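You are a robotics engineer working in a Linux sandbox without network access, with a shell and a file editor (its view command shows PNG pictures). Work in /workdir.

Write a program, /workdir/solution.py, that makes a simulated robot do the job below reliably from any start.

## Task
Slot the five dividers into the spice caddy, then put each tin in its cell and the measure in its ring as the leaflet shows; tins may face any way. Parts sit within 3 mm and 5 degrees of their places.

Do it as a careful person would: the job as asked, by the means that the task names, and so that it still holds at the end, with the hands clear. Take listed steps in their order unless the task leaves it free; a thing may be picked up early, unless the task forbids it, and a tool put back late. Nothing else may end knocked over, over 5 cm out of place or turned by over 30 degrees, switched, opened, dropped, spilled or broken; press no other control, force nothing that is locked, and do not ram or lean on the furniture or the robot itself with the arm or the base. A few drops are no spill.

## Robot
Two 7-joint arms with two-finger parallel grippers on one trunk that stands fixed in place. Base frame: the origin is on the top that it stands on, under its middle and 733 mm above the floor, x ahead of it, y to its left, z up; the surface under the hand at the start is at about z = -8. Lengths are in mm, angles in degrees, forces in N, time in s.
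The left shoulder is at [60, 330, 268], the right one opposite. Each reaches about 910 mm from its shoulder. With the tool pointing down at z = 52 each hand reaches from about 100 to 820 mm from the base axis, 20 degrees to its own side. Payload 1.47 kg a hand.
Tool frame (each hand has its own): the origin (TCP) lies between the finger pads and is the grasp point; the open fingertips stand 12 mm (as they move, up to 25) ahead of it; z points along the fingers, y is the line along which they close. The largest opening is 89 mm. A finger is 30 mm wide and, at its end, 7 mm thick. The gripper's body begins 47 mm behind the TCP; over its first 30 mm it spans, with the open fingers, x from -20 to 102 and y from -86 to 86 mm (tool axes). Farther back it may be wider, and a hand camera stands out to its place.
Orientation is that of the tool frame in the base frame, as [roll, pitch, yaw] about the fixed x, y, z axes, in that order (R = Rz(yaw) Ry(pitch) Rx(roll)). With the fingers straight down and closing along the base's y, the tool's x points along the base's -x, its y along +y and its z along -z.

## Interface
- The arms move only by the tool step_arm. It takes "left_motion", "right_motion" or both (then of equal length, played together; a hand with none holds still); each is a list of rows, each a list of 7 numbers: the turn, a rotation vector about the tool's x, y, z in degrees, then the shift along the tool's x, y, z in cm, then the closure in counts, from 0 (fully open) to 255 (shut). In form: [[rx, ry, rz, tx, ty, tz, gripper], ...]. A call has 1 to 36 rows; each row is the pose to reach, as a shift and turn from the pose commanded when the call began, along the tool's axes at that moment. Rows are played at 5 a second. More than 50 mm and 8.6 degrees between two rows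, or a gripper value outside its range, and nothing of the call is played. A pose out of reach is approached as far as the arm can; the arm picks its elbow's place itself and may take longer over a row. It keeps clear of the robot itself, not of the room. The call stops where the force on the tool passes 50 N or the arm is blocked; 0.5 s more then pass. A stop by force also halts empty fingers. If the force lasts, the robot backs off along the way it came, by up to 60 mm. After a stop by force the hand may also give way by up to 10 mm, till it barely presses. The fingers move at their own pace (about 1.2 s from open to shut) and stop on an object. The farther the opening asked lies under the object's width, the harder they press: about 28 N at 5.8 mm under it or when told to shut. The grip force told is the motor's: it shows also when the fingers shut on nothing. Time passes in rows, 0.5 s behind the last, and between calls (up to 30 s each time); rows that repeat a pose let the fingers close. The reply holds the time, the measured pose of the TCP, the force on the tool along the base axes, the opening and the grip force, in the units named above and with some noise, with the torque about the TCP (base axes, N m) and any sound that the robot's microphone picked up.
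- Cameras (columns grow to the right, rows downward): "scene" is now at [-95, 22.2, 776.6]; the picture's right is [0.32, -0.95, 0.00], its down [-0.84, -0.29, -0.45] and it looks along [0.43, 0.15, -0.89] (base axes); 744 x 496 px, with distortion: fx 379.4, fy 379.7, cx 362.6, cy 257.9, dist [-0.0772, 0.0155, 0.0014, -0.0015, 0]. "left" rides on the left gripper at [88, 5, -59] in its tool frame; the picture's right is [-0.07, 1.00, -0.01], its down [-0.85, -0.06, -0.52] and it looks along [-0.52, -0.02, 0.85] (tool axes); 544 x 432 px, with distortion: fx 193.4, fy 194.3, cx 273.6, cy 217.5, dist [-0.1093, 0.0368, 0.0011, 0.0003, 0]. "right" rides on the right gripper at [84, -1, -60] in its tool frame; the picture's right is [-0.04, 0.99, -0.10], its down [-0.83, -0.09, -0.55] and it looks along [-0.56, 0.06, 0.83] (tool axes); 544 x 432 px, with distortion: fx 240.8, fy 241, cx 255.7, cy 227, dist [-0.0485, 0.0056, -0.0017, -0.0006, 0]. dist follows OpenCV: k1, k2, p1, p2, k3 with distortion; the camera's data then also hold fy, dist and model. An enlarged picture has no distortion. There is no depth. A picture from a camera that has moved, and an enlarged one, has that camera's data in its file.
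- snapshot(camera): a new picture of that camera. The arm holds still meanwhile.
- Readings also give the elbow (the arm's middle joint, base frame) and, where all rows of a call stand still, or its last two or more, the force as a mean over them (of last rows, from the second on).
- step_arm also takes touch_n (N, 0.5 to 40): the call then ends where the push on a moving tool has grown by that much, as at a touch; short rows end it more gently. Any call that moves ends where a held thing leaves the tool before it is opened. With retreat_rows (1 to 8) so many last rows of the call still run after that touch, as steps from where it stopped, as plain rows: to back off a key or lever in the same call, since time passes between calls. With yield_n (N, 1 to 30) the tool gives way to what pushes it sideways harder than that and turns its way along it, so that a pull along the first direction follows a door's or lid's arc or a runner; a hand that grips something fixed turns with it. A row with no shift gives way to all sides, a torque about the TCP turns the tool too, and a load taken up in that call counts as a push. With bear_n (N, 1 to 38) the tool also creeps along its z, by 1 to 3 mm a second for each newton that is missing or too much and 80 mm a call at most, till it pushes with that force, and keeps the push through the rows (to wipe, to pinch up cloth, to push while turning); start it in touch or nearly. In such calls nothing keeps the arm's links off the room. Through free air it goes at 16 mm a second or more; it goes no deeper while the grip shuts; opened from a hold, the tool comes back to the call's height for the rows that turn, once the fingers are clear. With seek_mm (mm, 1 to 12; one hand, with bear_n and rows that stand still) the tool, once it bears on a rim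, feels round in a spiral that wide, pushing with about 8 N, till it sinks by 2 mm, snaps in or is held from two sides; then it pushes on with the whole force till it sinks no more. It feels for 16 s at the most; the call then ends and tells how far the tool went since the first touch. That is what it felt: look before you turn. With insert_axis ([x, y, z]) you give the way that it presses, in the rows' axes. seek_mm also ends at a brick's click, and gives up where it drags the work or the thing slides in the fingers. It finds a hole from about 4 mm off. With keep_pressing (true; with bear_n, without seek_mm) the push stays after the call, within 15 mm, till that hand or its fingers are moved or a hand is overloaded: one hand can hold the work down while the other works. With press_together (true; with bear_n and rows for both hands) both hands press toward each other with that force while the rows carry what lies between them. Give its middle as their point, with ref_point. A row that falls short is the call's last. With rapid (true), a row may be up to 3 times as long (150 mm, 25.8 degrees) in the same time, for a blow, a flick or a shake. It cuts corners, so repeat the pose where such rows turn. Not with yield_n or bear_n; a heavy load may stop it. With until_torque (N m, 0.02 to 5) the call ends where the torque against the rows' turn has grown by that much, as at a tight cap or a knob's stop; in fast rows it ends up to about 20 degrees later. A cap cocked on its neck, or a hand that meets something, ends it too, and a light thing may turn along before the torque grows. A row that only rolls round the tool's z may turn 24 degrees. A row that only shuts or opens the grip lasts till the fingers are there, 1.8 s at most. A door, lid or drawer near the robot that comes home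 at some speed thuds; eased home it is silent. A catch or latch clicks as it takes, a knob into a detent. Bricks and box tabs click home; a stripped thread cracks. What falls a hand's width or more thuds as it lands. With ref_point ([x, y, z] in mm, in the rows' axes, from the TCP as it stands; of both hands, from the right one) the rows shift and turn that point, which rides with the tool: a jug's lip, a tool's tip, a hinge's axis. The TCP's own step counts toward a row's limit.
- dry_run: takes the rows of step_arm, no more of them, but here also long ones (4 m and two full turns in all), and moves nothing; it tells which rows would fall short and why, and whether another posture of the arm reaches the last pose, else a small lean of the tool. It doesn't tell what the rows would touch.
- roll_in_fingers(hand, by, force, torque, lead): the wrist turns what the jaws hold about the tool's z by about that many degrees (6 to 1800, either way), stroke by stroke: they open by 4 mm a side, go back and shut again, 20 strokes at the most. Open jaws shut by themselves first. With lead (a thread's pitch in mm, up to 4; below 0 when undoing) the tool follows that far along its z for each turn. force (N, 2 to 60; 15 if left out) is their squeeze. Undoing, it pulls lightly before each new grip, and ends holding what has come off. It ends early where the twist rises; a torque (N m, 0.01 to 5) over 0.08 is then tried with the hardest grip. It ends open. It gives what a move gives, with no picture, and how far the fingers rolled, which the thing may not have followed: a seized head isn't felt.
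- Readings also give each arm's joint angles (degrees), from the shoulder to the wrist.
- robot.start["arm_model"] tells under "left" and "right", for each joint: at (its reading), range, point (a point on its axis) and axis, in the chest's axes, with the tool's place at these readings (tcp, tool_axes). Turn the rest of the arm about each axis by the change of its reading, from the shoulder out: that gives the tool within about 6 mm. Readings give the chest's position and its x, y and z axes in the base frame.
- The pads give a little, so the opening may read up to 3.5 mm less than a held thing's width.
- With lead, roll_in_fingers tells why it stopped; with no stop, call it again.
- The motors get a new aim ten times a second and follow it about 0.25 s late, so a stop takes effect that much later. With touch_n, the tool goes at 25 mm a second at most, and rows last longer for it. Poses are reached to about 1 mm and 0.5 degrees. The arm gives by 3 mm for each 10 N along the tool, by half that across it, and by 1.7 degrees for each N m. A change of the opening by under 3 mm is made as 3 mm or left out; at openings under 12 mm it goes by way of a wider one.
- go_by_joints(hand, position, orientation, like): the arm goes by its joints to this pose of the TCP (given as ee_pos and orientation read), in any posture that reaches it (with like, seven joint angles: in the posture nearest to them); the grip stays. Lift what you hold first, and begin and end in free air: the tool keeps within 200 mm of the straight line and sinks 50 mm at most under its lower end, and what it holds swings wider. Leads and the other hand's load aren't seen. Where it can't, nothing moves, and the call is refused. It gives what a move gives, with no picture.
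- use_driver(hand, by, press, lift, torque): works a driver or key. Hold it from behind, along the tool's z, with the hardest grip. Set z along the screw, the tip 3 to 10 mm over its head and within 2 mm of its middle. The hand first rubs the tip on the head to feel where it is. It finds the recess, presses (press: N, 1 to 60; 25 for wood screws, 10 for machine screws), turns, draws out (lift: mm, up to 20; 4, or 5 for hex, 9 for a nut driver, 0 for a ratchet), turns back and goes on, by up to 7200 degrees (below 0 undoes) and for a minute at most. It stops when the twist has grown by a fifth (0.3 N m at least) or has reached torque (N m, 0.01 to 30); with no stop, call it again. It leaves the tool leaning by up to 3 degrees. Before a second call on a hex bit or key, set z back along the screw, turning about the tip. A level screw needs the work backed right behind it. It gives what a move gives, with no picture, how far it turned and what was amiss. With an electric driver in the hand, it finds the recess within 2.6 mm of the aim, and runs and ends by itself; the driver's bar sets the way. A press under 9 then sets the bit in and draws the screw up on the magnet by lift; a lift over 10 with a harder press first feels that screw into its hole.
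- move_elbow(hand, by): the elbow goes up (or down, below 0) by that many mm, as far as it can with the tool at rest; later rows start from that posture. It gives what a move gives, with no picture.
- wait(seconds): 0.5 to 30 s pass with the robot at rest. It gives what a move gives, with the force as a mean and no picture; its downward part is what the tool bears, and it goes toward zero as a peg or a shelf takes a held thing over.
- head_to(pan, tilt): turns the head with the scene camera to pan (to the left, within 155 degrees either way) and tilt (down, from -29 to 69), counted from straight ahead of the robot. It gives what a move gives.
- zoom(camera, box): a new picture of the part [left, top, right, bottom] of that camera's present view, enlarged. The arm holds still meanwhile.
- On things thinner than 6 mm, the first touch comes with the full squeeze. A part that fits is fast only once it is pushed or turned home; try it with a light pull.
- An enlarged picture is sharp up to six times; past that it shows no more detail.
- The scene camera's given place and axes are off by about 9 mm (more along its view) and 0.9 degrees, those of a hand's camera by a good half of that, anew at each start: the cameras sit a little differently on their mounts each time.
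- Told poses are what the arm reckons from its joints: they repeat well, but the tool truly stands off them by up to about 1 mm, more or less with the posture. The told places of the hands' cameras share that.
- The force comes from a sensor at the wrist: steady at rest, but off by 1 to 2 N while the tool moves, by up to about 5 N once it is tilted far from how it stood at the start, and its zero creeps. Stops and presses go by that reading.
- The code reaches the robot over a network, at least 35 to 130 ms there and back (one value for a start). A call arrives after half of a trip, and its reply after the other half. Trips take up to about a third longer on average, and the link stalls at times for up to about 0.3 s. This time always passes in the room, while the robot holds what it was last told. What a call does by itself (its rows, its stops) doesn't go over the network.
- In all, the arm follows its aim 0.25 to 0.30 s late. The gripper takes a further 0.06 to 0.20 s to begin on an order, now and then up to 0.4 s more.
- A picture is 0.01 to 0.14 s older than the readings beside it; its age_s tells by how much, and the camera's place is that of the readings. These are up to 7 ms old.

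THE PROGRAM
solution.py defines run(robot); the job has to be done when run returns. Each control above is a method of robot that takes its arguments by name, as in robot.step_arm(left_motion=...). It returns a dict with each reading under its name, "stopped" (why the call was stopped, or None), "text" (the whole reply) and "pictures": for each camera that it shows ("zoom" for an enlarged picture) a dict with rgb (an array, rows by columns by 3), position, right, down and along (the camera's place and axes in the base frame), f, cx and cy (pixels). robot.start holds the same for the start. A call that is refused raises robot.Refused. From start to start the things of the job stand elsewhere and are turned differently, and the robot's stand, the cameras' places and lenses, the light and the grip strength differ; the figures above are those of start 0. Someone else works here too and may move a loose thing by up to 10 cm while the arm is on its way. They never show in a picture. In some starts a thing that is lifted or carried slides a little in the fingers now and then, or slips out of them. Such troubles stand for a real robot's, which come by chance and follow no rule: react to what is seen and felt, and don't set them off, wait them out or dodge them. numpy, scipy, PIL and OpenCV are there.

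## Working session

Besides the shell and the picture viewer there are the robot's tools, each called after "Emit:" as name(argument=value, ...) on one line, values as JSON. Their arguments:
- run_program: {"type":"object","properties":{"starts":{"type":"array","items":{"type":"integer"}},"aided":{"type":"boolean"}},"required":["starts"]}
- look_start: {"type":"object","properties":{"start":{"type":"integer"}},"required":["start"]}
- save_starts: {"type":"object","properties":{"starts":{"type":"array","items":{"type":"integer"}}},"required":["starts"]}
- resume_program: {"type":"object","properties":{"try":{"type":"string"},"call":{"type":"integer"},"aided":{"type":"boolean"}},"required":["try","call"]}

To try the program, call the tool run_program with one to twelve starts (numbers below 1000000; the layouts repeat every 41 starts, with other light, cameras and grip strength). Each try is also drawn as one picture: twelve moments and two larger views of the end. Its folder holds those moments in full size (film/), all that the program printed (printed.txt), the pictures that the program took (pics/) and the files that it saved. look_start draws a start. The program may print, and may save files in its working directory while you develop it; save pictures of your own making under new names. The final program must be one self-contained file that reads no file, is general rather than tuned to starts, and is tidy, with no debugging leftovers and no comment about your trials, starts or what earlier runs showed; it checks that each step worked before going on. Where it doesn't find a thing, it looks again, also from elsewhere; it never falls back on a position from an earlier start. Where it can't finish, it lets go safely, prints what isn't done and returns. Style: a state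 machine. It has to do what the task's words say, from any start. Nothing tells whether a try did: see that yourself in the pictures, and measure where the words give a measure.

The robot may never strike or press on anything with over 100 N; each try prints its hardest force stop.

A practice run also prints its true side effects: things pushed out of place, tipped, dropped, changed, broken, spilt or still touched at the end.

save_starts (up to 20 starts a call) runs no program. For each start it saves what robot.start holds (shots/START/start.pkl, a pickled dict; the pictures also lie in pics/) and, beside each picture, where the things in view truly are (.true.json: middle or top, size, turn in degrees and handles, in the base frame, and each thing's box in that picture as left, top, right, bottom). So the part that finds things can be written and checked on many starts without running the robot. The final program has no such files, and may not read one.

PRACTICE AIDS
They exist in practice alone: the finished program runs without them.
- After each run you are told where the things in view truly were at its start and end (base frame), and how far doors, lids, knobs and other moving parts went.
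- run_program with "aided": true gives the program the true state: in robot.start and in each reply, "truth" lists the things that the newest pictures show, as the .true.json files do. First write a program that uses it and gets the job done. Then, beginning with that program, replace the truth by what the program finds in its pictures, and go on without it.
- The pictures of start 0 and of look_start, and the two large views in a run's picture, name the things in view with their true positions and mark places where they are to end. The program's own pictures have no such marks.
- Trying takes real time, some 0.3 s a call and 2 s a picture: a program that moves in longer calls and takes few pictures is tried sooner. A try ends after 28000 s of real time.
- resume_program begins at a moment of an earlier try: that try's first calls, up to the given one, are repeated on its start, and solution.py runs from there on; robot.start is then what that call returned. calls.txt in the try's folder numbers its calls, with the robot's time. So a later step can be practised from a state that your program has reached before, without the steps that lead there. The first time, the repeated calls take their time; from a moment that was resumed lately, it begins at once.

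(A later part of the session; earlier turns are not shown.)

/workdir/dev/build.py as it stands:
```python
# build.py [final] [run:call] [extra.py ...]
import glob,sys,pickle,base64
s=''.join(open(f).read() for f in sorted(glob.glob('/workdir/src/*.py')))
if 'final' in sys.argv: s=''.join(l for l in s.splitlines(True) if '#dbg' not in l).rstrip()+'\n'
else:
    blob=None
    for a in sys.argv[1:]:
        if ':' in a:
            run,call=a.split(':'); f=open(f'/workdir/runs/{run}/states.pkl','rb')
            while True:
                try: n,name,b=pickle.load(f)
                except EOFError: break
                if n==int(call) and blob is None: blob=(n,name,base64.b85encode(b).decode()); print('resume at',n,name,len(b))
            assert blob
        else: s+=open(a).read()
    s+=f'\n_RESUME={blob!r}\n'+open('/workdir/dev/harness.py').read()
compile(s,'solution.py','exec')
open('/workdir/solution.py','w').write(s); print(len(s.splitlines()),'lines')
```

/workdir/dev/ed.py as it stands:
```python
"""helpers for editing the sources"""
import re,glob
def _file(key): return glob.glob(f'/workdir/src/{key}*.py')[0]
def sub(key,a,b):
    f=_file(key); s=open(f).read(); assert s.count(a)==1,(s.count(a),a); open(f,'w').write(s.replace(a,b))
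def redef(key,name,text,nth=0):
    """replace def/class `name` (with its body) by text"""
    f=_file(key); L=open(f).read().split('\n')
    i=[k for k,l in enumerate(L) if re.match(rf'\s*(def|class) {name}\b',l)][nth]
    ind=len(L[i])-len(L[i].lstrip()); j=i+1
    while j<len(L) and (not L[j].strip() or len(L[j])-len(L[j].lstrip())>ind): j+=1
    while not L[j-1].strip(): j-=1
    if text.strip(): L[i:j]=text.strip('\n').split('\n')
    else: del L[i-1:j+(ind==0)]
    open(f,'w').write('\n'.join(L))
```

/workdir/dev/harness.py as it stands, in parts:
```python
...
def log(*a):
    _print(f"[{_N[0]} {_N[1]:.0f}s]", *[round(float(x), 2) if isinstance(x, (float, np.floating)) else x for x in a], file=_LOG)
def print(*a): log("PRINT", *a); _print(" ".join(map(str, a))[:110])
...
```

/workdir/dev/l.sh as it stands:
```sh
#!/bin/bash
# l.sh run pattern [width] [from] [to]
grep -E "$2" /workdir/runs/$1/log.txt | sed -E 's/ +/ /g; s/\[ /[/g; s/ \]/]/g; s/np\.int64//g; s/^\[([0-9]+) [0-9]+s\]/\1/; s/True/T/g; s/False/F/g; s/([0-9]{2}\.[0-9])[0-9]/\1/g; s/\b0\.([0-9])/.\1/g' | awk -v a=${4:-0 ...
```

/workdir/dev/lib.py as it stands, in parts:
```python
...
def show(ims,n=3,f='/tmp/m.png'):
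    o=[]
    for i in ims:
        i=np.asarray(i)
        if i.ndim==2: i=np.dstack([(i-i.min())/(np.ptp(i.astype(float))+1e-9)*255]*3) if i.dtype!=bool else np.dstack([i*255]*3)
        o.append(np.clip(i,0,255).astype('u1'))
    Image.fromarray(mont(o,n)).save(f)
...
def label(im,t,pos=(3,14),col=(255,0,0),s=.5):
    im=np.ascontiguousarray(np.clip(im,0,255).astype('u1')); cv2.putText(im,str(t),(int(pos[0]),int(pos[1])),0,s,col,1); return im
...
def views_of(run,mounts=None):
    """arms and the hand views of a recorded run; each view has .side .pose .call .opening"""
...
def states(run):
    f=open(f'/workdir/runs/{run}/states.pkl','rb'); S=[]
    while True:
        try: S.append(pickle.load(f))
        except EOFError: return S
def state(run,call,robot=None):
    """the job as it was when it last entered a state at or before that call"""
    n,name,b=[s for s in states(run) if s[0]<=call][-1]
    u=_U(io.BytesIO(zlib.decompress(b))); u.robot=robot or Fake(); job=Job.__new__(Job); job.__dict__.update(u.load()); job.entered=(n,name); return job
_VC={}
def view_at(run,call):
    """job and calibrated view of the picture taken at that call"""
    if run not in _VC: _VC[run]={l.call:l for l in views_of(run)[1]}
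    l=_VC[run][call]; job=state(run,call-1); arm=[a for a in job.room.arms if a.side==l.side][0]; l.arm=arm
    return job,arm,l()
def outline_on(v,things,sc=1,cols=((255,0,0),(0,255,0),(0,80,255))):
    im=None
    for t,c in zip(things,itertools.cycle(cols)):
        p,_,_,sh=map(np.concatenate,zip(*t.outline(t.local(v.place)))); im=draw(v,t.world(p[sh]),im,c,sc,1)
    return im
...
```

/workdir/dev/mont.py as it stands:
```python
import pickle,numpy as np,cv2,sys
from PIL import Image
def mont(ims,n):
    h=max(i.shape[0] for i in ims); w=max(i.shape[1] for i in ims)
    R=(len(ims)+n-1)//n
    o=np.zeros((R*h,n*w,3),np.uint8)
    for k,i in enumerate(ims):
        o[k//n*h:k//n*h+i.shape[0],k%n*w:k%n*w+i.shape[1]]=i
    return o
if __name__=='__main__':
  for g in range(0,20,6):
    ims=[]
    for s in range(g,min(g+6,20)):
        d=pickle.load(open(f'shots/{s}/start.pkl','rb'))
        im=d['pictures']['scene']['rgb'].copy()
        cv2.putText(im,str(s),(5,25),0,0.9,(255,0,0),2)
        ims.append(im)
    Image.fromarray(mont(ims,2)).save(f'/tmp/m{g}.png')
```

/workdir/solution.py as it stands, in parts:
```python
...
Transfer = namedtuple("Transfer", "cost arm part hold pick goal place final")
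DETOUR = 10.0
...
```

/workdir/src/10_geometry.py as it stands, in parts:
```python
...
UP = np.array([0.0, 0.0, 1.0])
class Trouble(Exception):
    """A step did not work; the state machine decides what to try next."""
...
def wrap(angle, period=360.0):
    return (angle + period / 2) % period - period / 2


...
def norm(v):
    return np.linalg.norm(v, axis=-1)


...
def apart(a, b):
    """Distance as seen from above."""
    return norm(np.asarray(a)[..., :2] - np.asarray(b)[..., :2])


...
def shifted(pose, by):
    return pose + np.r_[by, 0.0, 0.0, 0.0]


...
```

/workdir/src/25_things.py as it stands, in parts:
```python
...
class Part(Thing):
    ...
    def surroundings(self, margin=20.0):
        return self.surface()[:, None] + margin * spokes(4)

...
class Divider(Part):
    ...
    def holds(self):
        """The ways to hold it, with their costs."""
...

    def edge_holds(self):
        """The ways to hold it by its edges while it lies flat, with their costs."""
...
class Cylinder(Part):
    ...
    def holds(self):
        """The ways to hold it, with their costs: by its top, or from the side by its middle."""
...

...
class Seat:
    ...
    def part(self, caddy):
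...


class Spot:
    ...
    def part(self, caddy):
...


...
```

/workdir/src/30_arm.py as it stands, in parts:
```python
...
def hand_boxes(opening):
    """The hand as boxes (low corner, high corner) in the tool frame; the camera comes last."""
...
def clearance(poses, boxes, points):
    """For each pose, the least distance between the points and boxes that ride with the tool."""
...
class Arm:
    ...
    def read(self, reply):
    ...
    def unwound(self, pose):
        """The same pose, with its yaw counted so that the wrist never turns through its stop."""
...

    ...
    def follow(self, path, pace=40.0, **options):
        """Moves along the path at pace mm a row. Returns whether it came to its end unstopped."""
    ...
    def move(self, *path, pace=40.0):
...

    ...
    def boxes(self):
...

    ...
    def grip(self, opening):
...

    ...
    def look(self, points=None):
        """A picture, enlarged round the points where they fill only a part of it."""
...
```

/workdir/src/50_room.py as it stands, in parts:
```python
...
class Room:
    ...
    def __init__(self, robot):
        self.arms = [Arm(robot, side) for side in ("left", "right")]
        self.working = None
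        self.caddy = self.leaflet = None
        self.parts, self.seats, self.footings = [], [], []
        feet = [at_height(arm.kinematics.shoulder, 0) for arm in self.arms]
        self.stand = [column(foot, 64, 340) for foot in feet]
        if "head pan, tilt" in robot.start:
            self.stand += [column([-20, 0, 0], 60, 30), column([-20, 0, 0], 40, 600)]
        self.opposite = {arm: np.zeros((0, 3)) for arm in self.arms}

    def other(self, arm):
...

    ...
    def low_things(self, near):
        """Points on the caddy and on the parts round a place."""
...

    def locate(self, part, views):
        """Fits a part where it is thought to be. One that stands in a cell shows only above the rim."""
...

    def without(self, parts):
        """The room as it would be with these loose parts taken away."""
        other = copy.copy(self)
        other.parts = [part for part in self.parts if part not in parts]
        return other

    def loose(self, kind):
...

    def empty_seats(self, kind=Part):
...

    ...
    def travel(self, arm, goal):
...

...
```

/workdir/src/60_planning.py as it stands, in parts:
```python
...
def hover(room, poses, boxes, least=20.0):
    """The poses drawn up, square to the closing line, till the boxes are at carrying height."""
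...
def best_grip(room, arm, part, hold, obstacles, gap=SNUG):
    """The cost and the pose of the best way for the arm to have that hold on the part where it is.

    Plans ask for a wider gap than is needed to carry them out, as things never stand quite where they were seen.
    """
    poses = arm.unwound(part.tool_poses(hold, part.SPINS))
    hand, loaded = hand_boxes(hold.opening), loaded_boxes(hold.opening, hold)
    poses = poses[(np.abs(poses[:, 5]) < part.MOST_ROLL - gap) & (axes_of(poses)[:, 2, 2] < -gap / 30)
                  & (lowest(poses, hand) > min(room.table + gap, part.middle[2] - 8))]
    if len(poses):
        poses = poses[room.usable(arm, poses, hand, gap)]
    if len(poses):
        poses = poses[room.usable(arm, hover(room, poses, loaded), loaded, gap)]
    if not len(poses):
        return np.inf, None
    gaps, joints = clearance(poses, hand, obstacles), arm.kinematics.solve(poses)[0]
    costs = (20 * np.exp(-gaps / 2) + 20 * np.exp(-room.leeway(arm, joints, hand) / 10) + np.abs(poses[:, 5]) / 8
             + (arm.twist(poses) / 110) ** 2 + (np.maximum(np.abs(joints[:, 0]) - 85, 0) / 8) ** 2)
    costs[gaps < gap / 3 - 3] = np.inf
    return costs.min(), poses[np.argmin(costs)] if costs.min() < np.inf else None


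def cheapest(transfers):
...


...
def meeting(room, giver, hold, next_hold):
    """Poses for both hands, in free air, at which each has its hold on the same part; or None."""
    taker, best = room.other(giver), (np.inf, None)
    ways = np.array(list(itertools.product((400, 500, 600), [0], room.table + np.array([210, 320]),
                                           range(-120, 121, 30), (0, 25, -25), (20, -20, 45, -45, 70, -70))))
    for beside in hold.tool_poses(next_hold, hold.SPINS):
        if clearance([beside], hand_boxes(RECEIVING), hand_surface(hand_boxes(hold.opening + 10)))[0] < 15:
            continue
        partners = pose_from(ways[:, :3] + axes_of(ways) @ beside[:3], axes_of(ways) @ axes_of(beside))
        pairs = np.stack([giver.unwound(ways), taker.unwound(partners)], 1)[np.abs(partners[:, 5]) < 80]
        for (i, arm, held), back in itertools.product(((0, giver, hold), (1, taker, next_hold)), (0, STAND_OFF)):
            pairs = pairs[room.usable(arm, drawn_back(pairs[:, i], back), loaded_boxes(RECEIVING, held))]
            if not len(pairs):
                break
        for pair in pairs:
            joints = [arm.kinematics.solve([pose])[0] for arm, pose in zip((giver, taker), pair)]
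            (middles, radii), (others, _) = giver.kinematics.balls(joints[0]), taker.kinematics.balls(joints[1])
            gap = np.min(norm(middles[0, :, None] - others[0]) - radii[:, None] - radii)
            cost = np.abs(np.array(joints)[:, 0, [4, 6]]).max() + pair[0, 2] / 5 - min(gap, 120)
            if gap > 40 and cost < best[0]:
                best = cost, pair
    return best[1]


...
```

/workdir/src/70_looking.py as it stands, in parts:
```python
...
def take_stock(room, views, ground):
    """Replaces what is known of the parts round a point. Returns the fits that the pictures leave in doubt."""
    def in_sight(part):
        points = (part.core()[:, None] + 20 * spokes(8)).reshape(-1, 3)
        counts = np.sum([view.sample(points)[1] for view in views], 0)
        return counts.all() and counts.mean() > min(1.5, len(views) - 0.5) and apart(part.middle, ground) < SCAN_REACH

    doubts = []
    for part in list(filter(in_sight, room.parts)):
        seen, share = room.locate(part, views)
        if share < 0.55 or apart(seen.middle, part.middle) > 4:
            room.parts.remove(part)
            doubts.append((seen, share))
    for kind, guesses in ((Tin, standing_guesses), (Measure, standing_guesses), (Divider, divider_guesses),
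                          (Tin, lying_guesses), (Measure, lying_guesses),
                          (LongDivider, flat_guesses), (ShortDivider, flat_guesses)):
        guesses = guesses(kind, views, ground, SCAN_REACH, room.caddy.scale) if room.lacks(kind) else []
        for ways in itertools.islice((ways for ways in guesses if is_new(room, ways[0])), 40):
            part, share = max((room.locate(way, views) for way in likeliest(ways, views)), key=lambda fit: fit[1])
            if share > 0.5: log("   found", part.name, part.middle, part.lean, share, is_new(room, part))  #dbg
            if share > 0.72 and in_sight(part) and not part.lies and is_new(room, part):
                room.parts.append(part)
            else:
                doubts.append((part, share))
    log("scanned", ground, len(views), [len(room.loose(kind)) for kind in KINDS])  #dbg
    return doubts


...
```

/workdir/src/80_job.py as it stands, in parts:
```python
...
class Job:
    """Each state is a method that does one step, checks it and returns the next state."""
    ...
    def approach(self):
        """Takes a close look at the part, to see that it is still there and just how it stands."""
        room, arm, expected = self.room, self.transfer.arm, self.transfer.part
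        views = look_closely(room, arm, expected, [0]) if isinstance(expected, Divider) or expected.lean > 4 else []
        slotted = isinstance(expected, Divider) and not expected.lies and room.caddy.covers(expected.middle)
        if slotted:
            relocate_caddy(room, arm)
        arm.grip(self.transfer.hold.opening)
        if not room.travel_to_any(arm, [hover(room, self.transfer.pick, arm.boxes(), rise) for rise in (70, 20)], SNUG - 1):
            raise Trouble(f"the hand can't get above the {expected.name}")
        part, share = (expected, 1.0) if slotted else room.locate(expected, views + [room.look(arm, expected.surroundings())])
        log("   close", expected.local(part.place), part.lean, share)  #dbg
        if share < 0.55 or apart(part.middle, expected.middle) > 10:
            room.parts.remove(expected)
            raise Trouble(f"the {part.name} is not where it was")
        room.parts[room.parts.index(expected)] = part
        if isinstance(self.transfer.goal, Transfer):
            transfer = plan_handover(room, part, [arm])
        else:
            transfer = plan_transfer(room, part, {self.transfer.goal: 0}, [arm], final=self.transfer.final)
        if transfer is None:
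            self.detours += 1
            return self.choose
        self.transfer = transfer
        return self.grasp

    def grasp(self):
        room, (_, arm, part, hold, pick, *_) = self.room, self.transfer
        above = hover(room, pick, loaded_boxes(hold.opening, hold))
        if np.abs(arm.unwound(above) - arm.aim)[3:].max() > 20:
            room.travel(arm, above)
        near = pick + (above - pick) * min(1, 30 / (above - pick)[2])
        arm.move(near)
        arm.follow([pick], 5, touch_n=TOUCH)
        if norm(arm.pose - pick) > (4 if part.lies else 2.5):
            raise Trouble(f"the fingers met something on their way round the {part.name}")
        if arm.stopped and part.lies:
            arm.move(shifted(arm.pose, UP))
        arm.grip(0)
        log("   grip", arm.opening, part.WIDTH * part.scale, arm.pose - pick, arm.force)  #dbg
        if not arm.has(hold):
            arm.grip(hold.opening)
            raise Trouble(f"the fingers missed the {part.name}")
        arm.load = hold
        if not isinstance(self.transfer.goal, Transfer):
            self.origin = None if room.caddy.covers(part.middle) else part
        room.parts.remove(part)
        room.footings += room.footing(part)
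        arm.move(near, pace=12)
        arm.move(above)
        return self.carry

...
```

View /tmp/m.png

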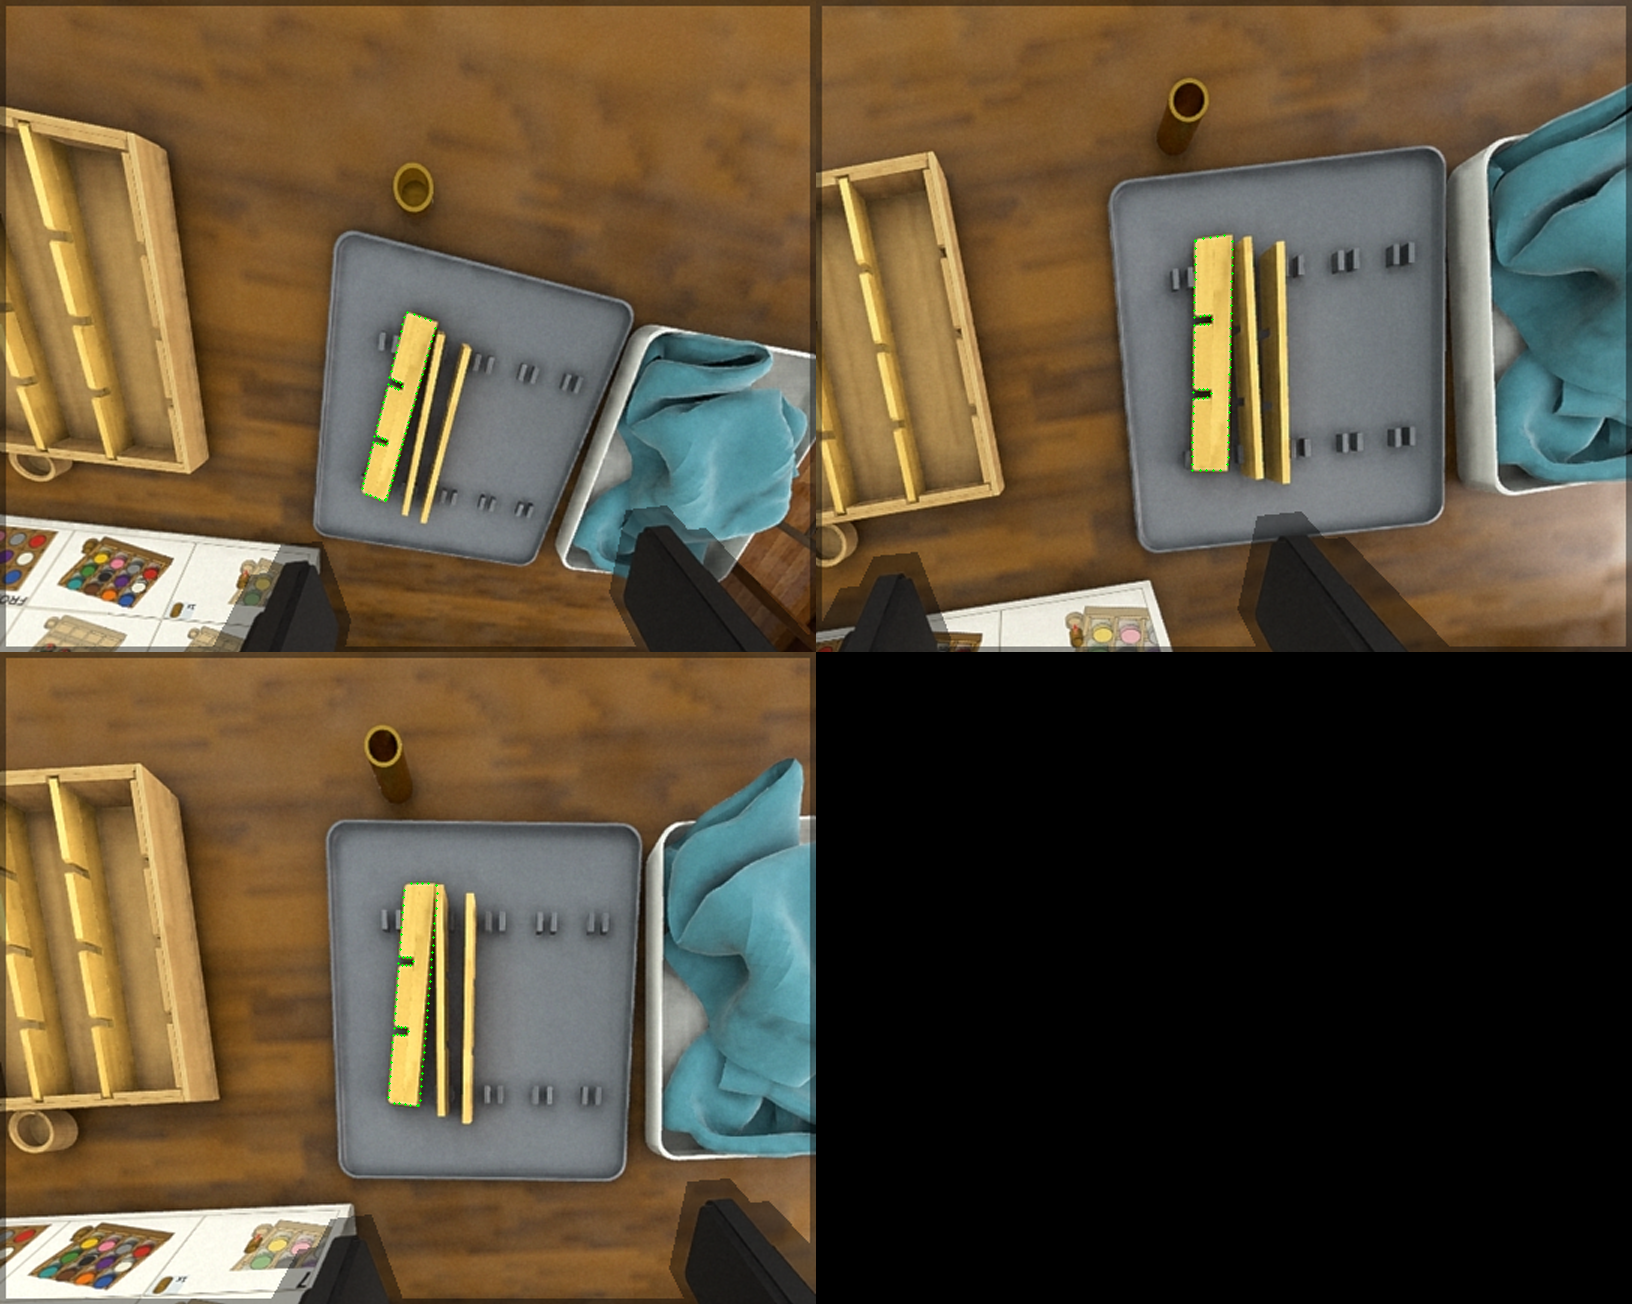

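```bash
cd /workdir && cat > dev/drop.py <<'E'

_carry, _choose, _places = Job.carry, Job.choose, places_to_search
PATIENCE = 4
def places_to_search(room): return itertools.islice(_places(room), 1)
def carry(self):
    t, room = self.transfer, self.room
    n = len(room.empty_seats())
    if not t.part.lies and getattr(self, "just", None) != n:
        self.just = n; arm = t.arm
        rng = np.random.default_rng(int(abs(t.pick[0]) * 100)); phase = rng.choice(4)
        over = hover(room, t.place, arm.boxes())
        if phase == 0: arm.move(shifted(t.pick, rng.uniform(25, 60) * UP))
        elif phase == 1: room.travel(arm, over)
        else: room.travel(arm, shifted(arm.aim + (arm.unwound(over) - arm.aim) * rng.uniform(0.3, 0.95), 20 * UP))
        log("DROP", phase, t.part.name, arm.pose)
        arm.grip(16); arm.grip(0)
        raise Trouble("dropped for practice")
    return _carry(self)
def choose(self):
    return self.finish if len(self.room.empty_seats()) <= 13 else _choose(self)
Job.carry, Job.choose = carry, choose
E
python3 dev/build.py dev/drop.py
```

```text
2354 lines
```

Emit:
run_program(starts=[32,5,14], aided=true)

```text
start 32: the program ran to its end; ended at 523 s after 309 calls; force stops 0; side effects: none; picture: runs/024_start32/film.png
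truly, at the start (base frame, mm): bamboo spice caddy middle [312.0, 362.0, 16.0], turned -6.0 degrees; long caddy divider middle [409.0, 747.0, 15.0], turned 169.0 degrees; long caddy divider middle [408.0, 684.0, 15.0], turned 167.0 degrees; short caddy divider middle [393.0, 660.0, 15.0], turned 169.0 degrees; short caddy divider middle [384.0, 617.0, 15.0], turned 169.0 degrees; short caddy divider middle [388.0, 575.0, 15.0], turned -179.0 degrees; caraway tin middle [265.0, -9.0, 29.0], turned -159.0 degrees; cayenne tin middle [123.0, 123.0, 25.0], turned -24.0 degrees; cinnamon tin middle [326.0, 102.0, 29.0], turned -107.0 degrees; fennel tin middle [392.0, -27.0, 29.0], turned 133.0 degrees; garlic tin middle [205.0, 105.0, 29.0], turned 106.0 degrees; juniper tin middle [312.0, -104.0, 29.0], turned -127.0 degrees; nigella tin middle [172.0, -82.0, 29.0], turned -86.0 degrees; oregano tin middle [263.0, 73.0, 29.0], turned 114.0 degrees; paprika tin middle [27.0, 122.0, 25.0], turned 46.0 degrees; poppy tin middle [348.0, 51.0, 29.0], turned -23.0 degrees
truly, at the end (base frame, mm): bamboo spice caddy middle [312.0, 362.0, 16.0], turned -6.0 degrees; long caddy divider middle [290.0, 336.0, 21.0], turned -6.0 degrees; long caddy divider middle [320.0, 396.0, 25.0], turned 14.0 degrees; short caddy divider middle [393.0, 660.0, 15.0], turned 169.0 degrees; short caddy divider middle [384.0, 617.0, 15.0], turned 169.0 degrees; short caddy divider middle [388.0, 575.0, 15.0], turned -179.0 degrees; caraway tin middle [265.0, -9.0, 29.0], turned -159.0 degrees; cayenne tin middle [123.0, 123.0, 25.0], turned -24.0 degrees; cinnamon tin middle [326.0, 102.0, 29.0], turned -107.0 degrees; fennel tin middle [392.0, -27.0, 29.0], turned 133.0 degrees; garlic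 tin middle [205.0, 105.0, 29.0], turned 106.0 degrees; juniper tin middle [312.0, -104.0, 29.0], turned -127.0 degrees; nigella tin middle [172.0, -82.0, 29.0], turned -86.0 degrees; oregano tin middle [263.0, 73.0, 29.0], turned 114.0 degrees; paprika tin middle [27.0, 122.0, 25.0], turned 46.0 degrees; poppy tin middle [348.0, 51.0, 29.0], turned -23.0 degrees
Giving up: no part can be brought to the place of long divider 1.
Not done: long divider 1, short divider 1, short divider 2, short divider 3, tin 1 of row 1, tin 2 of row 1, t

start 5: the program ran to its end; ended at 449 s after 283 calls; force stops 0; side effects: none; picture: runs/024_start5/film.png
truly, at the start (base frame, mm): bamboo spice caddy middle [332.0, 133.0, 17.0], turned -7.0 degrees; long caddy divider middle [456.0, 562.0, 16.0], turned 176.0 degrees; long caddy divider middle [449.0, 522.0, 16.0], turned -179.0 degrees; short caddy divider middle [470.0, 462.0, 16.0], turned 0.0 degrees; short caddy divider middle [441.0, 421.0, 16.0], turned -175.0 degrees; short caddy divider middle [445.0, 356.0, 16.0], turned -179.0 degrees; caraway tin middle [302.0, -156.0, 30.0], turned 6.0 degrees; cayenne tin middle [232.0, -53.0, 30.0], turned 66.0 degrees; cinnamon tin middle [398.0, -255.0, 30.0], turned 116.0 degrees; fennel tin middle [170.0, -235.0, 30.0], turned 124.0 degrees; garlic tin middle [436.0, -211.0, 30.0], turned -54.0 degrees; juniper tin middle [125.0, -54.0, 26.0], turned -149.0 degrees; nigella tin middle [184.0, -151.0, 30.0], turned 79.0 degrees; oregano tin middle [359.0, -92.0, 30.0], turned 156.0 degrees; paprika tin middle [340.0, -270.0, 30.0], turned 85.0 degrees; poppy tin middle [440.0, -140.0, 30.0], turned -166.0 degrees
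truly, at the end (base frame, mm): bamboo spice caddy middle [332.0, 133.0, 17.0], turned -7.0 degrees; long caddy divider middle [456.0, 562.0, 16.0], turned 176.0 degrees; long caddy divider middle [362.0, 303.0, 0.0], turned -177.0 degrees; short caddy divider middle [470.0, 462.0, 16.0], turned 0.0 degrees; short caddy divider middle [441.0, 421.0, 16.0], turned -175.0 degrees; short caddy divider middle [445.0, 356.0, 16.0], turned -179.0 degrees; caraway tin middle [302.0, -156.0, 30.0], turned 6.0 degrees; cayenne tin middle [232.0, -53.0, 30.0], turned 66.0 degrees; cinnamon tin middle [398.0, -255.0, 30.0], turned 116.0 degrees; fennel tin middle [170.0, -235.0, 30.0], turned 124.0 degrees; garlic tin middle [436.0, -211.0, 30.0], turned -54.0 degrees; juniper tin middle [125.0, -54.0, 26.0], turned -149.0 degrees; nigella tin middle [234.0, -108.0, 30.0], turned 79.0 degrees; oregano tin middle [359.0, -92.0, 30.0], turned 156.0 degrees; paprika tin middle [340.0, -270.0, 30.0], turned 85.0 degrees; poppy tin middle [440.0, -140.0, 30.0], turned -166.0 degrees
Giving up: the fingers met something on their way round the long divider.
Not done: long divider 1, long divider 2, short divider 1, short divider 2, short divider 3, tin 1 of row 1, t

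start 14: the program ran to its end; ended at 846 s after 518 calls; force stops 0; side effects: none; picture: runs/024_start14/film.png
truly, at the start (base frame, mm): bamboo spice caddy middle [570.0, -163.0, -156.0], turned 154.0 degrees; long caddy divider middle [491.0, -606.0, -157.0], turned 11.0 degrees; long caddy divider middle [482.0, -560.0, -157.0], turned 22.0 degrees; short caddy divider middle [473.0, -515.0, -157.0], turned 11.0 degrees; short caddy divider middle [481.0, -489.0, -157.0], turned 11.0 degrees; short caddy divider middle [447.0, -429.0, -157.0], turned 23.0 degrees; caraway tin middle [572.0, 160.0, -143.0], turned 155.0 degrees; cayenne tin middle [436.0, 74.0, -143.0], turned 88.0 degrees; cinnamon tin middle [645.0, 205.0, -143.0], turned 152.0 degrees; fennel tin middle [416.0, 139.0, -143.0], turned -125.0 degrees; garlic tin middle [504.0, 115.0, -143.0], turned 48.0 degrees; juniper tin middle [506.0, 202.0, -143.0], turned 4.0 degrees; nigella tin middle [762.0, 204.0, -147.0], turned 58.0 degrees; oregano tin middle [437.0, 204.0, -143.0], turned -124.0 degrees; paprika tin middle [573.0, 244.0, -143.0], turned -156.0 degrees; poppy tin middle [539.0, 36.0, -143.0], turned -6.0 degrees
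truly, at the end (base frame, mm): bamboo spice caddy middle [571.0, -163.0, -156.0], turned 154.0 degrees; long caddy divider middle [602.0, -143.0, -151.0], turned -26.0 degrees; long caddy divider middle [575.0, -199.0, -151.0], turned 154.0 degrees; short caddy divider middle [472.0, -515.0, -157.0], turned 11.0 degrees; short caddy divider middle [483.0, -491.0, -157.0], turned 12.0 degrees; short caddy divider middle [644.0, -197.0, -151.0], turned 64.0 degrees; caraway tin middle [572.0, 160.0, -143.0], turned 155.0 degrees; cayenne tin middle [436.0, 74.0, -143.0], turned 88.0 degrees; cinnamon tin middle [645.0, 205.0, -143.0], turned 152.0 degrees; fennel tin middle [446.0, 144.0, -143.0], turned -125.0 degrees; garlic tin middle [504.0, 115.0, -143.0], turned 48.0 degrees; juniper tin middle [506.0, 202.0, -143.0], turned 4.0 degrees; nigella tin middle [762.0, 204.0, -147.0], turned 58.0 degrees; oregano tin middle [437.0, 204.0, -143.0], turned -124.0 degrees; paprika tin middle [573.0, 244.0, -143.0], turned -156.0 degrees; poppy tin middle [539.0, 36.0, -143.0], turned -6.0 degrees
Giving up: the fingers met something on their way round the short divider.
Not done: short divider 2, short divider 3, tin 1 of row 1, tin 2 of row 1, tin 3 of row 1, tin 4 of row 1, ti
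```

```bash
cd /workdir; for s in 32 5 14; do echo == $s; dev/l.sh 024_start$s "DROP|TROUBLE|second look|PLAN|handover|close|grip|pressed|REFUSED|FELL" 125 | grep -v practice | sed 's/ divider//g' | head -34; done; cat > /tmp/t.py <<'E'
exec(open('/workdir/dev/lib.py').read())
ims=[]
for run in sys.argv[1:]:
    L=open(f'/workdir/runs/{run}/log.txt').read().splitlines(); arms,V=views_of(run); new=False
    for l in L:
        if 'DROP' in l: new=True
        if new and ('second look' in l or ' close ' in l) or 'handover' in l and len(ims)<3:
            new=False; c=int(l[1:].split()[0]); v=[v for v in V if v.call<=c][-1]
            ims.append(label(cv2.resize(v().rgb,None,fx=.7,fy=.7,interpolation=cv2.INTER_AREA),f'{run[9:]} {v.call}'))
show(ims,4)
E
cp /tmp/t.py dev/drops.py; python3 dev/drops.py 024_start32 024_start5 024_start14
```

```text
== 32
140 PLAN long long 1 left 2.57 T [414.5 746.5 37.5 -11.1 -12.0 0.] [300.6 392.6 43.0 -6.33 -12. -0.]
148 close [.64 .35 -.45] .12 1.0
151 grip 6.0 5.9 [-.05 -.09 .14 -.27 .08 -.1] [.4 .2 .1]
154 DROP 3 long [307. 412.9 157.3 -6.6 -11.8 .2]
177 second look long [304.6 397.4 24.4] 87.4 .8 T
177 PLAN long spot left 2.88 F [365.3 391.5 52.6 -6.49 6.76 -2.57] [400. 0. 208.3 -60. -25. -45.]
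184 close [.01 -.28 -.13] 89.0 .92
187 grip 27.6 5.9 [-.02 .37 .33 .03 -.01 -.03] [-.6 -.1 .9]
198 handover 6.0 27.6 [-1.1 .8 -.5] [-.4 .4 -.3] [-.04 -.61 .16 -.1 .1 .1]
225 pressed 2.2 [.1 -.1 .9]
227 PLAN long long 1 left 6.04 T [380.7 691.1 36.4 166.4 .08 0.] [323.8 390.0 39.6 -6.1 0. -0.]
237 close [.24 .41 -.03] .26 1.0
240 grip 6.0 5.9 [-.02 -.91 .06 -.03 .16 .2] [-.3 .2 .3]
243 DROP 3 long [335.2 450.6 138.1 29. .1 -.1]
266 second look long [320.7 394.9 25.3] 85.4 .83 T
266 TROUBLE no part can be brought to the place of long 1
280 TROUBLE no part can be brought to the place of long 1
294 TROUBLE no part can be brought to the place of long 1
308 TROUBLE no part can be brought to the place of long 1
== 5
113 second look tin [436.2 -210.7 30.8] .0 .9 T
149 PLAN long long 2 left 1.9 T [450.8 523.1 39.7 .53 -.05 0.] [308.7 104.6 44.9 -6.64 0. -0.]
157 close [-.16 -.31 -.74] .38 1.0
160 grip 6.5 6.23 [-.19 -.05 -.31 -.04 -.02 -.2] [.4 -.1 -.3]
163 DROP 3 long [358.7 251.7 143.1 -3.9 -.2 .1]
186 second look long [362.4 303.1 1.15] 87.9 .71 T
186 PLAN long spot right 3.32 F [294.9 300.0 21.7 3.31 .08 -2.04] [400. 0. 208.0 120. 25. -70.]
195 close [-1.37 -.84 -.87] 90.6 .98
197 TROUBLE the fingers met something on their way round the long
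213 PLAN long spot right 3.06 F [293.6 299.7 21.7 3.38 -.15 .6] [400. 0. 208.5 120. 25. -70.]
223 close [-.28 -.23 -.03] 90.4 .98
225 TROUBLE the fingers met something on their way round the long
241 PLAN long spot right 3.07 F [293.3 299.8 21.4 3.38 -.13 .4] [400. 0. 208.5 120. 25. -70.]
251 close [.1 .18 .13] 91.1 .98
253 TROUBLE the fingers met something on their way round the long
269 PLAN long spot right 3.16 F [293.4 299.4 21.7 3.38 -.08 1.17] [400. 0. 208.4 120. 25. -70.]
279 close [-.03 .27 -.16] 89.7 .98
281 TROUBLE the fingers met something on their way round the long
== 14
118 second look tin [622.7 56.0 -141.2] .0 .91 T
124 second look tin [762.7 204.8 -144.6] .0 .89 T
130 second look tin [503.6 114.8 -141.8] .0 .84 T
136 second look tin [782.9 56.8 -144.5] .0 .93 T
172 PLAN long long 2 right 2.06 T [490.7 -605.8 -135.7 11.4 .3 0.] [603.2 -143.6 -128.5 -25.8 0. -0.]
181 close [-.52 .22 .7] .52 1.0
184 grip 6.1 6.14 [.07 -.07 -.52 .14 -.12 -0.] [-.3 .3 .2]
187 DROP 3 long [530.5 -440. -30. -2.1 .5 -.2]
210 second look long [546.0 -418.0 -159.2] 76.4 .96 T
210 PLAN long spot right 3.28 F [574.2 -407.2 -137.6 30.2 2.63 13.5] [600. 0. 34.1 -30. -25. 20.]
217 close [.31 -.29 -.17] 75.4 .94
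220 grip 28.9 6.14 [-.06 -.15 .14 -.16 -.03 -.03] [-.1 .4 .3]
228 handover 6.5 28.9 [.4 -.5 .4] [-.3 .3 -.1] [-.26 .42 -.5 0. -.2 .1]
253 pressed -.35 [.3 .3 .4]
255 PLAN long long 1 right 2.08 T [481.6 -560.3 -134.9 21.6 .16 -0.] [576.3 -198.8 -128.6 -25.9 0. -0.]
258 REFUSED go_by_joints it found no way there; nothing moved
265 close [-.44 .02 .11] .32 1.0
268 grip 6.1 6.14 [.18 -.37 -.13 -.03 -.02 -.1] [-.2 .2 0.]
271 DROP 0 long [480.9 -560.6 -97.7 21.6 .3 -.1]
294 second look long [484.8 -562.5 -157.0] 105.3 .81 T
294 PLAN long spot right 4.8 F [428.9 -599.0 -137.1 28.4 .1 15.3] [500. 0. 34.0 120. 25. -45.]
301 close [-.01 2. -.65] 86.6 .93
305 grip 28.9 6.14 [.05 -.42 3.41 -.19 .1 .07] [-.2 .4 .4]
313 handover 6.5 28.9 [3.3 1.3 0.] [-.1 .5 .3] [.78 2.17 -1.23 .49 -.33 -.02]
340 pressed -.83 [.2 -.1 .9]
342 PLAN short short 1 right 2.1 T [447.0 -428.6 -135.1 22.8 .31 -0.] [645.0 -197.9 -127.9 64.0 0. -0.]
352 close [.18 -.03 .11] .35 1.0
355 grip 6.1 6.14 [-.37 -.34 -.05 -.25 .15 .2] [-.2 .2 .1]
358 DROP 0 short [446.7 -428.8 -107. 22.7 .5 .1]
375 PLAN short short 1 right 1.1 T [445.3 -429.6 -135.3 22.7 .03 -0.] [644.4 -197.3 -129.5 64.4 0. -0.]
382 close [-.52 -.24 .35] .41 1.0
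385 grip 6.1 6.14 [.05 .24 -.1 .25 -.11 -.2] [-.3 .5 .4]
408 pressed .22 [0. 0. .6]
410 PLAN short short 2 right 10.4 T [410.4 -527.7 -135.3 11.3 .29 0.] [560.5 -228.7 -129.0 64.4 0. -0.]
```

View /tmp/m.png

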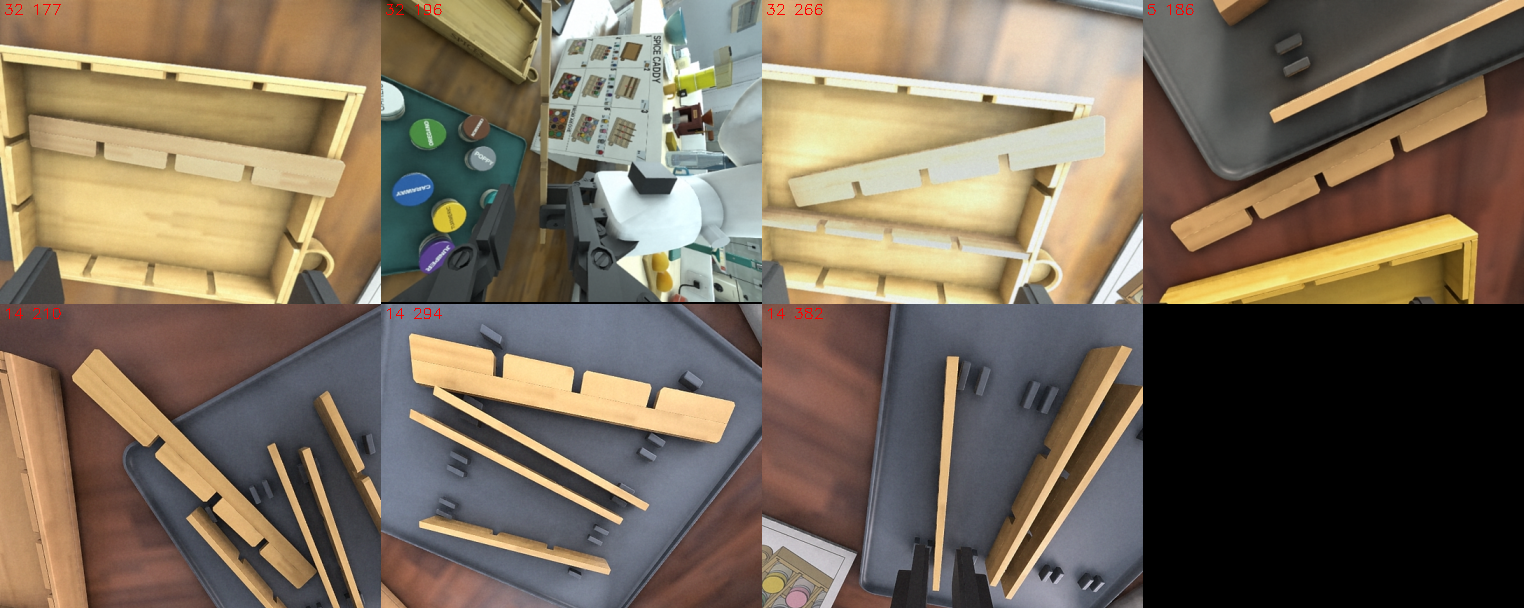

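```bash
cd /workdir && dev/l.sh 024_start14 "DROP|TROUBLE|PLAN|close|grip|stopped" 400 409 470 | sed 's/ divider//g' | awk '{ if (length($0)>150) print substr($0,1,30) " ... " substr($0,length($0)-65); else print }'; cat > /tmp/t.py <<'E'
exec(open('/workdir/dev/lib.py').read())
run='024_start14'; c=[s[0] for s in states(run) if s[1]=='grasp' and s[0]>409][0]
job=state(run,c); t=job.transfer; print(job.entered,t.pick,[ (p.place,p.yaw) for p in job.room.loose(Divider)])
print(clearance([t.pick],hand_boxes(t.hold.opening),job.room.without([t.part]).low_things(t.part.place)))
view_at(run,c); cs=[k for k in _VC[run] if c-6<k<c+5]
show([outline_on(view_at(run,k)[2],job.room.loose(Divider)) for k in cs],3)
E
python3 /tmp/t.py
```

```text
410 PLAN short short 2 right 10.4 T [410.4 -527.7 -135.3 11.3 .29 0.] [560.5 -228.7 -129.0 64.4 0. -0.]
418 close [-.31 -.24 -.19] .28 1.0
420 stopped right stopped in r ... line, as far along as t [410.3 -529. -125.9 11.5 .2 0.] [.1 0. .1]
420 TROUBLE the fingers met something on their way round the short
435 PLAN short short 2 right 9.11 T [410.2 -528.2 -135.5 11.6 .28 0.] [561.7 -228.0 -129.3 64.5 0. -0.]
442 close [-.21 .14 -.21] .35 1.0
444 stopped right stopped in r ... ne, as far along as t [410.5 -528.5 -125.6 11.6 .1 -0.] [.4 0. .8]
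444 TROUBLE the fingers met something on their way round the short
459 PLAN short short 2 right 9.42 T [410.0 -528.2 -135.8 11.6 .35 0.] [561.7 -228.0 -129.3 64.5 0. -0.]
466 close [-.2 .08 -.06] .46 1.0
468 stopped right stopped in r ... ine, as far along as t [409.6 -528.6 -126. 11.5 .3 .1] [-.1 0. .1]
468 TROUBLE the fingers met something on their way round the short
(418, 'grasp') [ 410.25 -528.29 -135.5    11.63    0.28    0.  ] [(array([ 481.38, -489.22, -142.57]), np.float64(10.569716381235544)), (array([ 472.46, -515.48, -142.81]), np.float64(11.634047023549464))]
[2.82]
```

View /tmp/m.png

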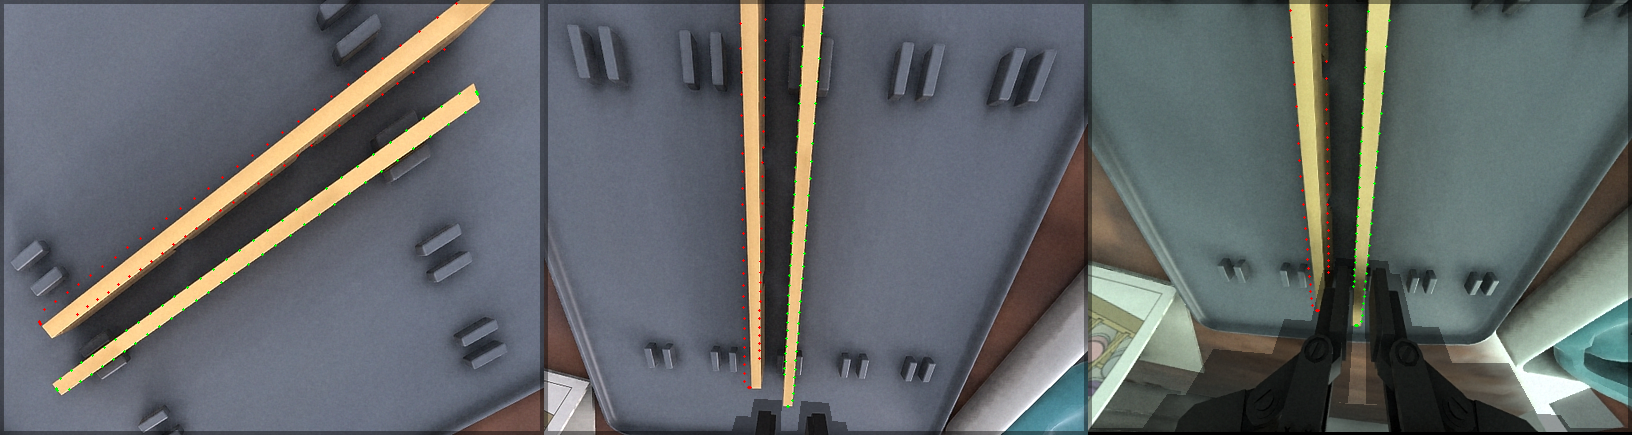

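```bash
cd /workdir && cat > /tmp/e.py <<'E'
exec(open('/workdir/dev/ed.py').read())
sub('50','self.parts, self.seats, self.footings = [], [], []','self.parts, self.seats, self.footings, self.failed_grips = [], [], [], []')
sub('60','''    costs[gaps < gap / 3 - 3] = np.inf
''','''    for failed in room.failed_grips:
        costs += 15 * np.exp(-(apart(poses, failed) + norm(wrap(poses - failed, 180)[:, 3:])) / 50)
    costs[gaps < gap / 3 - 3] = np.inf
''')
sub('80','''        arm.move(near)
        arm.follow([pick]''','''        room.failed_grips.append(pick)
        arm.move(near)
        arm.follow([pick]''')
sub('80','''        arm.load = hold
''','''        arm.load, room.failed_grips = hold, []
''')
sub('80','''        part, share = (expected, 1.0) if slotted else room.locate(expected, views + [room.look(arm, expected.surroundings())])
''','''        views.append(room.look(arm, expected.surroundings()))
        part, share = (expected, 1.0) if slotted else room.locate(expected, views)
''')
sub('80','''        room.parts[room.parts.index(expected)] = part
''','''        for neighbour in room.without([expected]).loose(Divider):
            if apart(neighbour.middle, part.middle) < 60:
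                room.confirm(neighbour, views)
        room.parts[room.parts.index(expected)] = part
''')
sub('50','''    def without(self, parts):''','''    def confirm(self, part, views):
        """Whether the pictures show a loose part about where it was. A good fit is noted as its place."""
        seen, share = self.locate(part, views)
        there = share > 0.55 and apart(seen.middle, part.middle) < 5
        if there and share > 0.75:
            part.place, part.axes = seen.place, seen.axes
        return there

    def without(self, parts):''')
sub('70','''    doubts = []
    for part in list(filter(in_sight, room.parts)):
        seen, share = room.locate(part, views)
        if share < 0.55 or apart(seen.middle, part.middle) > 4:
            room.parts.remove(part)
            doubts.append((seen, share))
''','''    gone = [part for part in room.parts if in_sight(part) and not room.confirm(part, views)]
    room.parts, doubts = room.without(gone).parts, [(part, 0.6) for part in gone]
''')
redef('60','plan_handover','''
def passed_on(room, part, giver, grips, onwards):
    """The best transfer by which the giver, with one of the grips, holds a part out for one of the onward transfers."""
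    options = sorted(itertools.product(grips, filter(None, onwards)), key=lambda pair: pair[0][0] + pair[1].cost)
    for (cost, hold, pick), onward in options[:300]:
        poses = meeting(room, giver, hold, onward.hold)
        if poses is not None:
            return Transfer(cost + onward.cost, giver, part, hold, pick, onward._replace(pick=poses[1]), poses[0], False)
    return None


def plan_handover(room, part, givers):
    """A transfer that lifts a flat divider by its edges and passes it on; the other hand may have to pass it back."""
    def grips(arm, placed, holds):
        obstacles = room.without([part]).low_things(placed.place)
        found = [(cost, hold, *best_grip(room, arm, placed, hold, obstacles)) for cost, hold in holds]
        return [(cost + extra, hold, pose) for cost, hold, extra, pose in found if pose is not None]

    def seatings(arm):
        return [Transfer(cost, arm, part, hold, None, seat, place, True) for seat in room.empty_seats(type(part))
                for cost, hold, place in grips(arm, seat.part(room.caddy), part.holds())]

    def by_way_of(giver, taker):
        relays = [(cost + DETOUR, hold, None) for cost, hold in part.holds() if abs(hold.place[0]) > 40]
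        onwards = seatings(taker) or [passed_on(room, part, taker, relays, seatings(giver))]
        return passed_on(room, part, giver, grips(giver, part, part.edge_holds()), onwards)

    return cheapest(by_way_of(giver, room.other(giver)) for giver in givers)
''')
sub('60','(20, -20, 45, -45, 70, -70))))','(0, 20, -20, 45, -45, 70, -70))))')
E
python3 /tmp/e.py; cat > /tmp/t.py <<'E'
exec(open('/workdir/dev/lib.py').read())
def chain(t):
    while isinstance(t,Transfer): print('  ',round(t.cost,1),t.arm.side,t.pick,t.place,t.hold.place); t=t.goal
job=state('024_start32',266); room=job.room; room.failed_grips=[]; p=room.loose(LongDivider)[0]
t0=time.time(); chain(plan_handover(room,p,room.arms)); print(time.time()-t0)
job=state('024_start5',195); room=job.room; room.failed_grips=[]; p=job.transfer.part
for i in range(4):
    t=plan_handover(room,p,room.arms); print(t.arm.side,t.pick); room.failed_grips.append(t.pick)
for run in ('024_start32','024_start5','024_start14'):
    for l in open(f'/workdir/runs/{run}/log.txt'):
        if 'found' in l and 'divider' in l and 'True' in l and float(l.split()[-3])>45: print(run[4:],l.split()[0][1:],l.split()[-2],end='; ')
E
python3 /tmp/t.py
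```

```text
   19.7 left [346.41 402.99  49.53  13.73   6.89  -4.63] [400.     0.   318.15 -60.     0.   -45.  ] [-29.51  13.77  20.86]
   17.4 right [320.03  78.77 318.51 120.     0.   -45.  ] [400.     0.   208.15   0.    25.     0.  ] [-78.69   0.     7.61]
   3.4 left [ 298.1    -0.    161.51 -180.    -37.     -0.  ] [329.62 389.88  43.93  -6.32 -12.    -0.  ] [-30.9    0.    15.16]
4.769818067550659
right [293.65 299.78  21.78   3.38  -0.15   0.6 ]
left [428.48 307.75  21.43   3.38  -0.15   0.6 ]
left [329.95 301.92  21.68   3.38  -0.15   0.6 ]
left [458.   309.46  24.28   3.23  13.85   0.62]
start32 171 0.87; start32 171 0.69; start32 171 0.87; start32 171 0.63; start32 171 0.6; start32 260 0.9; start32 260 0.9; start32 260 0.9; start32 260 0.54; start5 180 0.91; start5 180 0.91; start5 180 0.91; start5 180 0.63; start5 180 0.59; start14 99 0.51; start14 99 0.53; start14 204 0.86; start14 204 0.86; start14 204 0.86; start14 204 0.65; start14 204 0.56; start14 204 0.57; start14 288 0.91; start14 288 0.91; start14 288 0.92; start14 288 0.66; start14 288 0.57; start14 288 0.66; 
```

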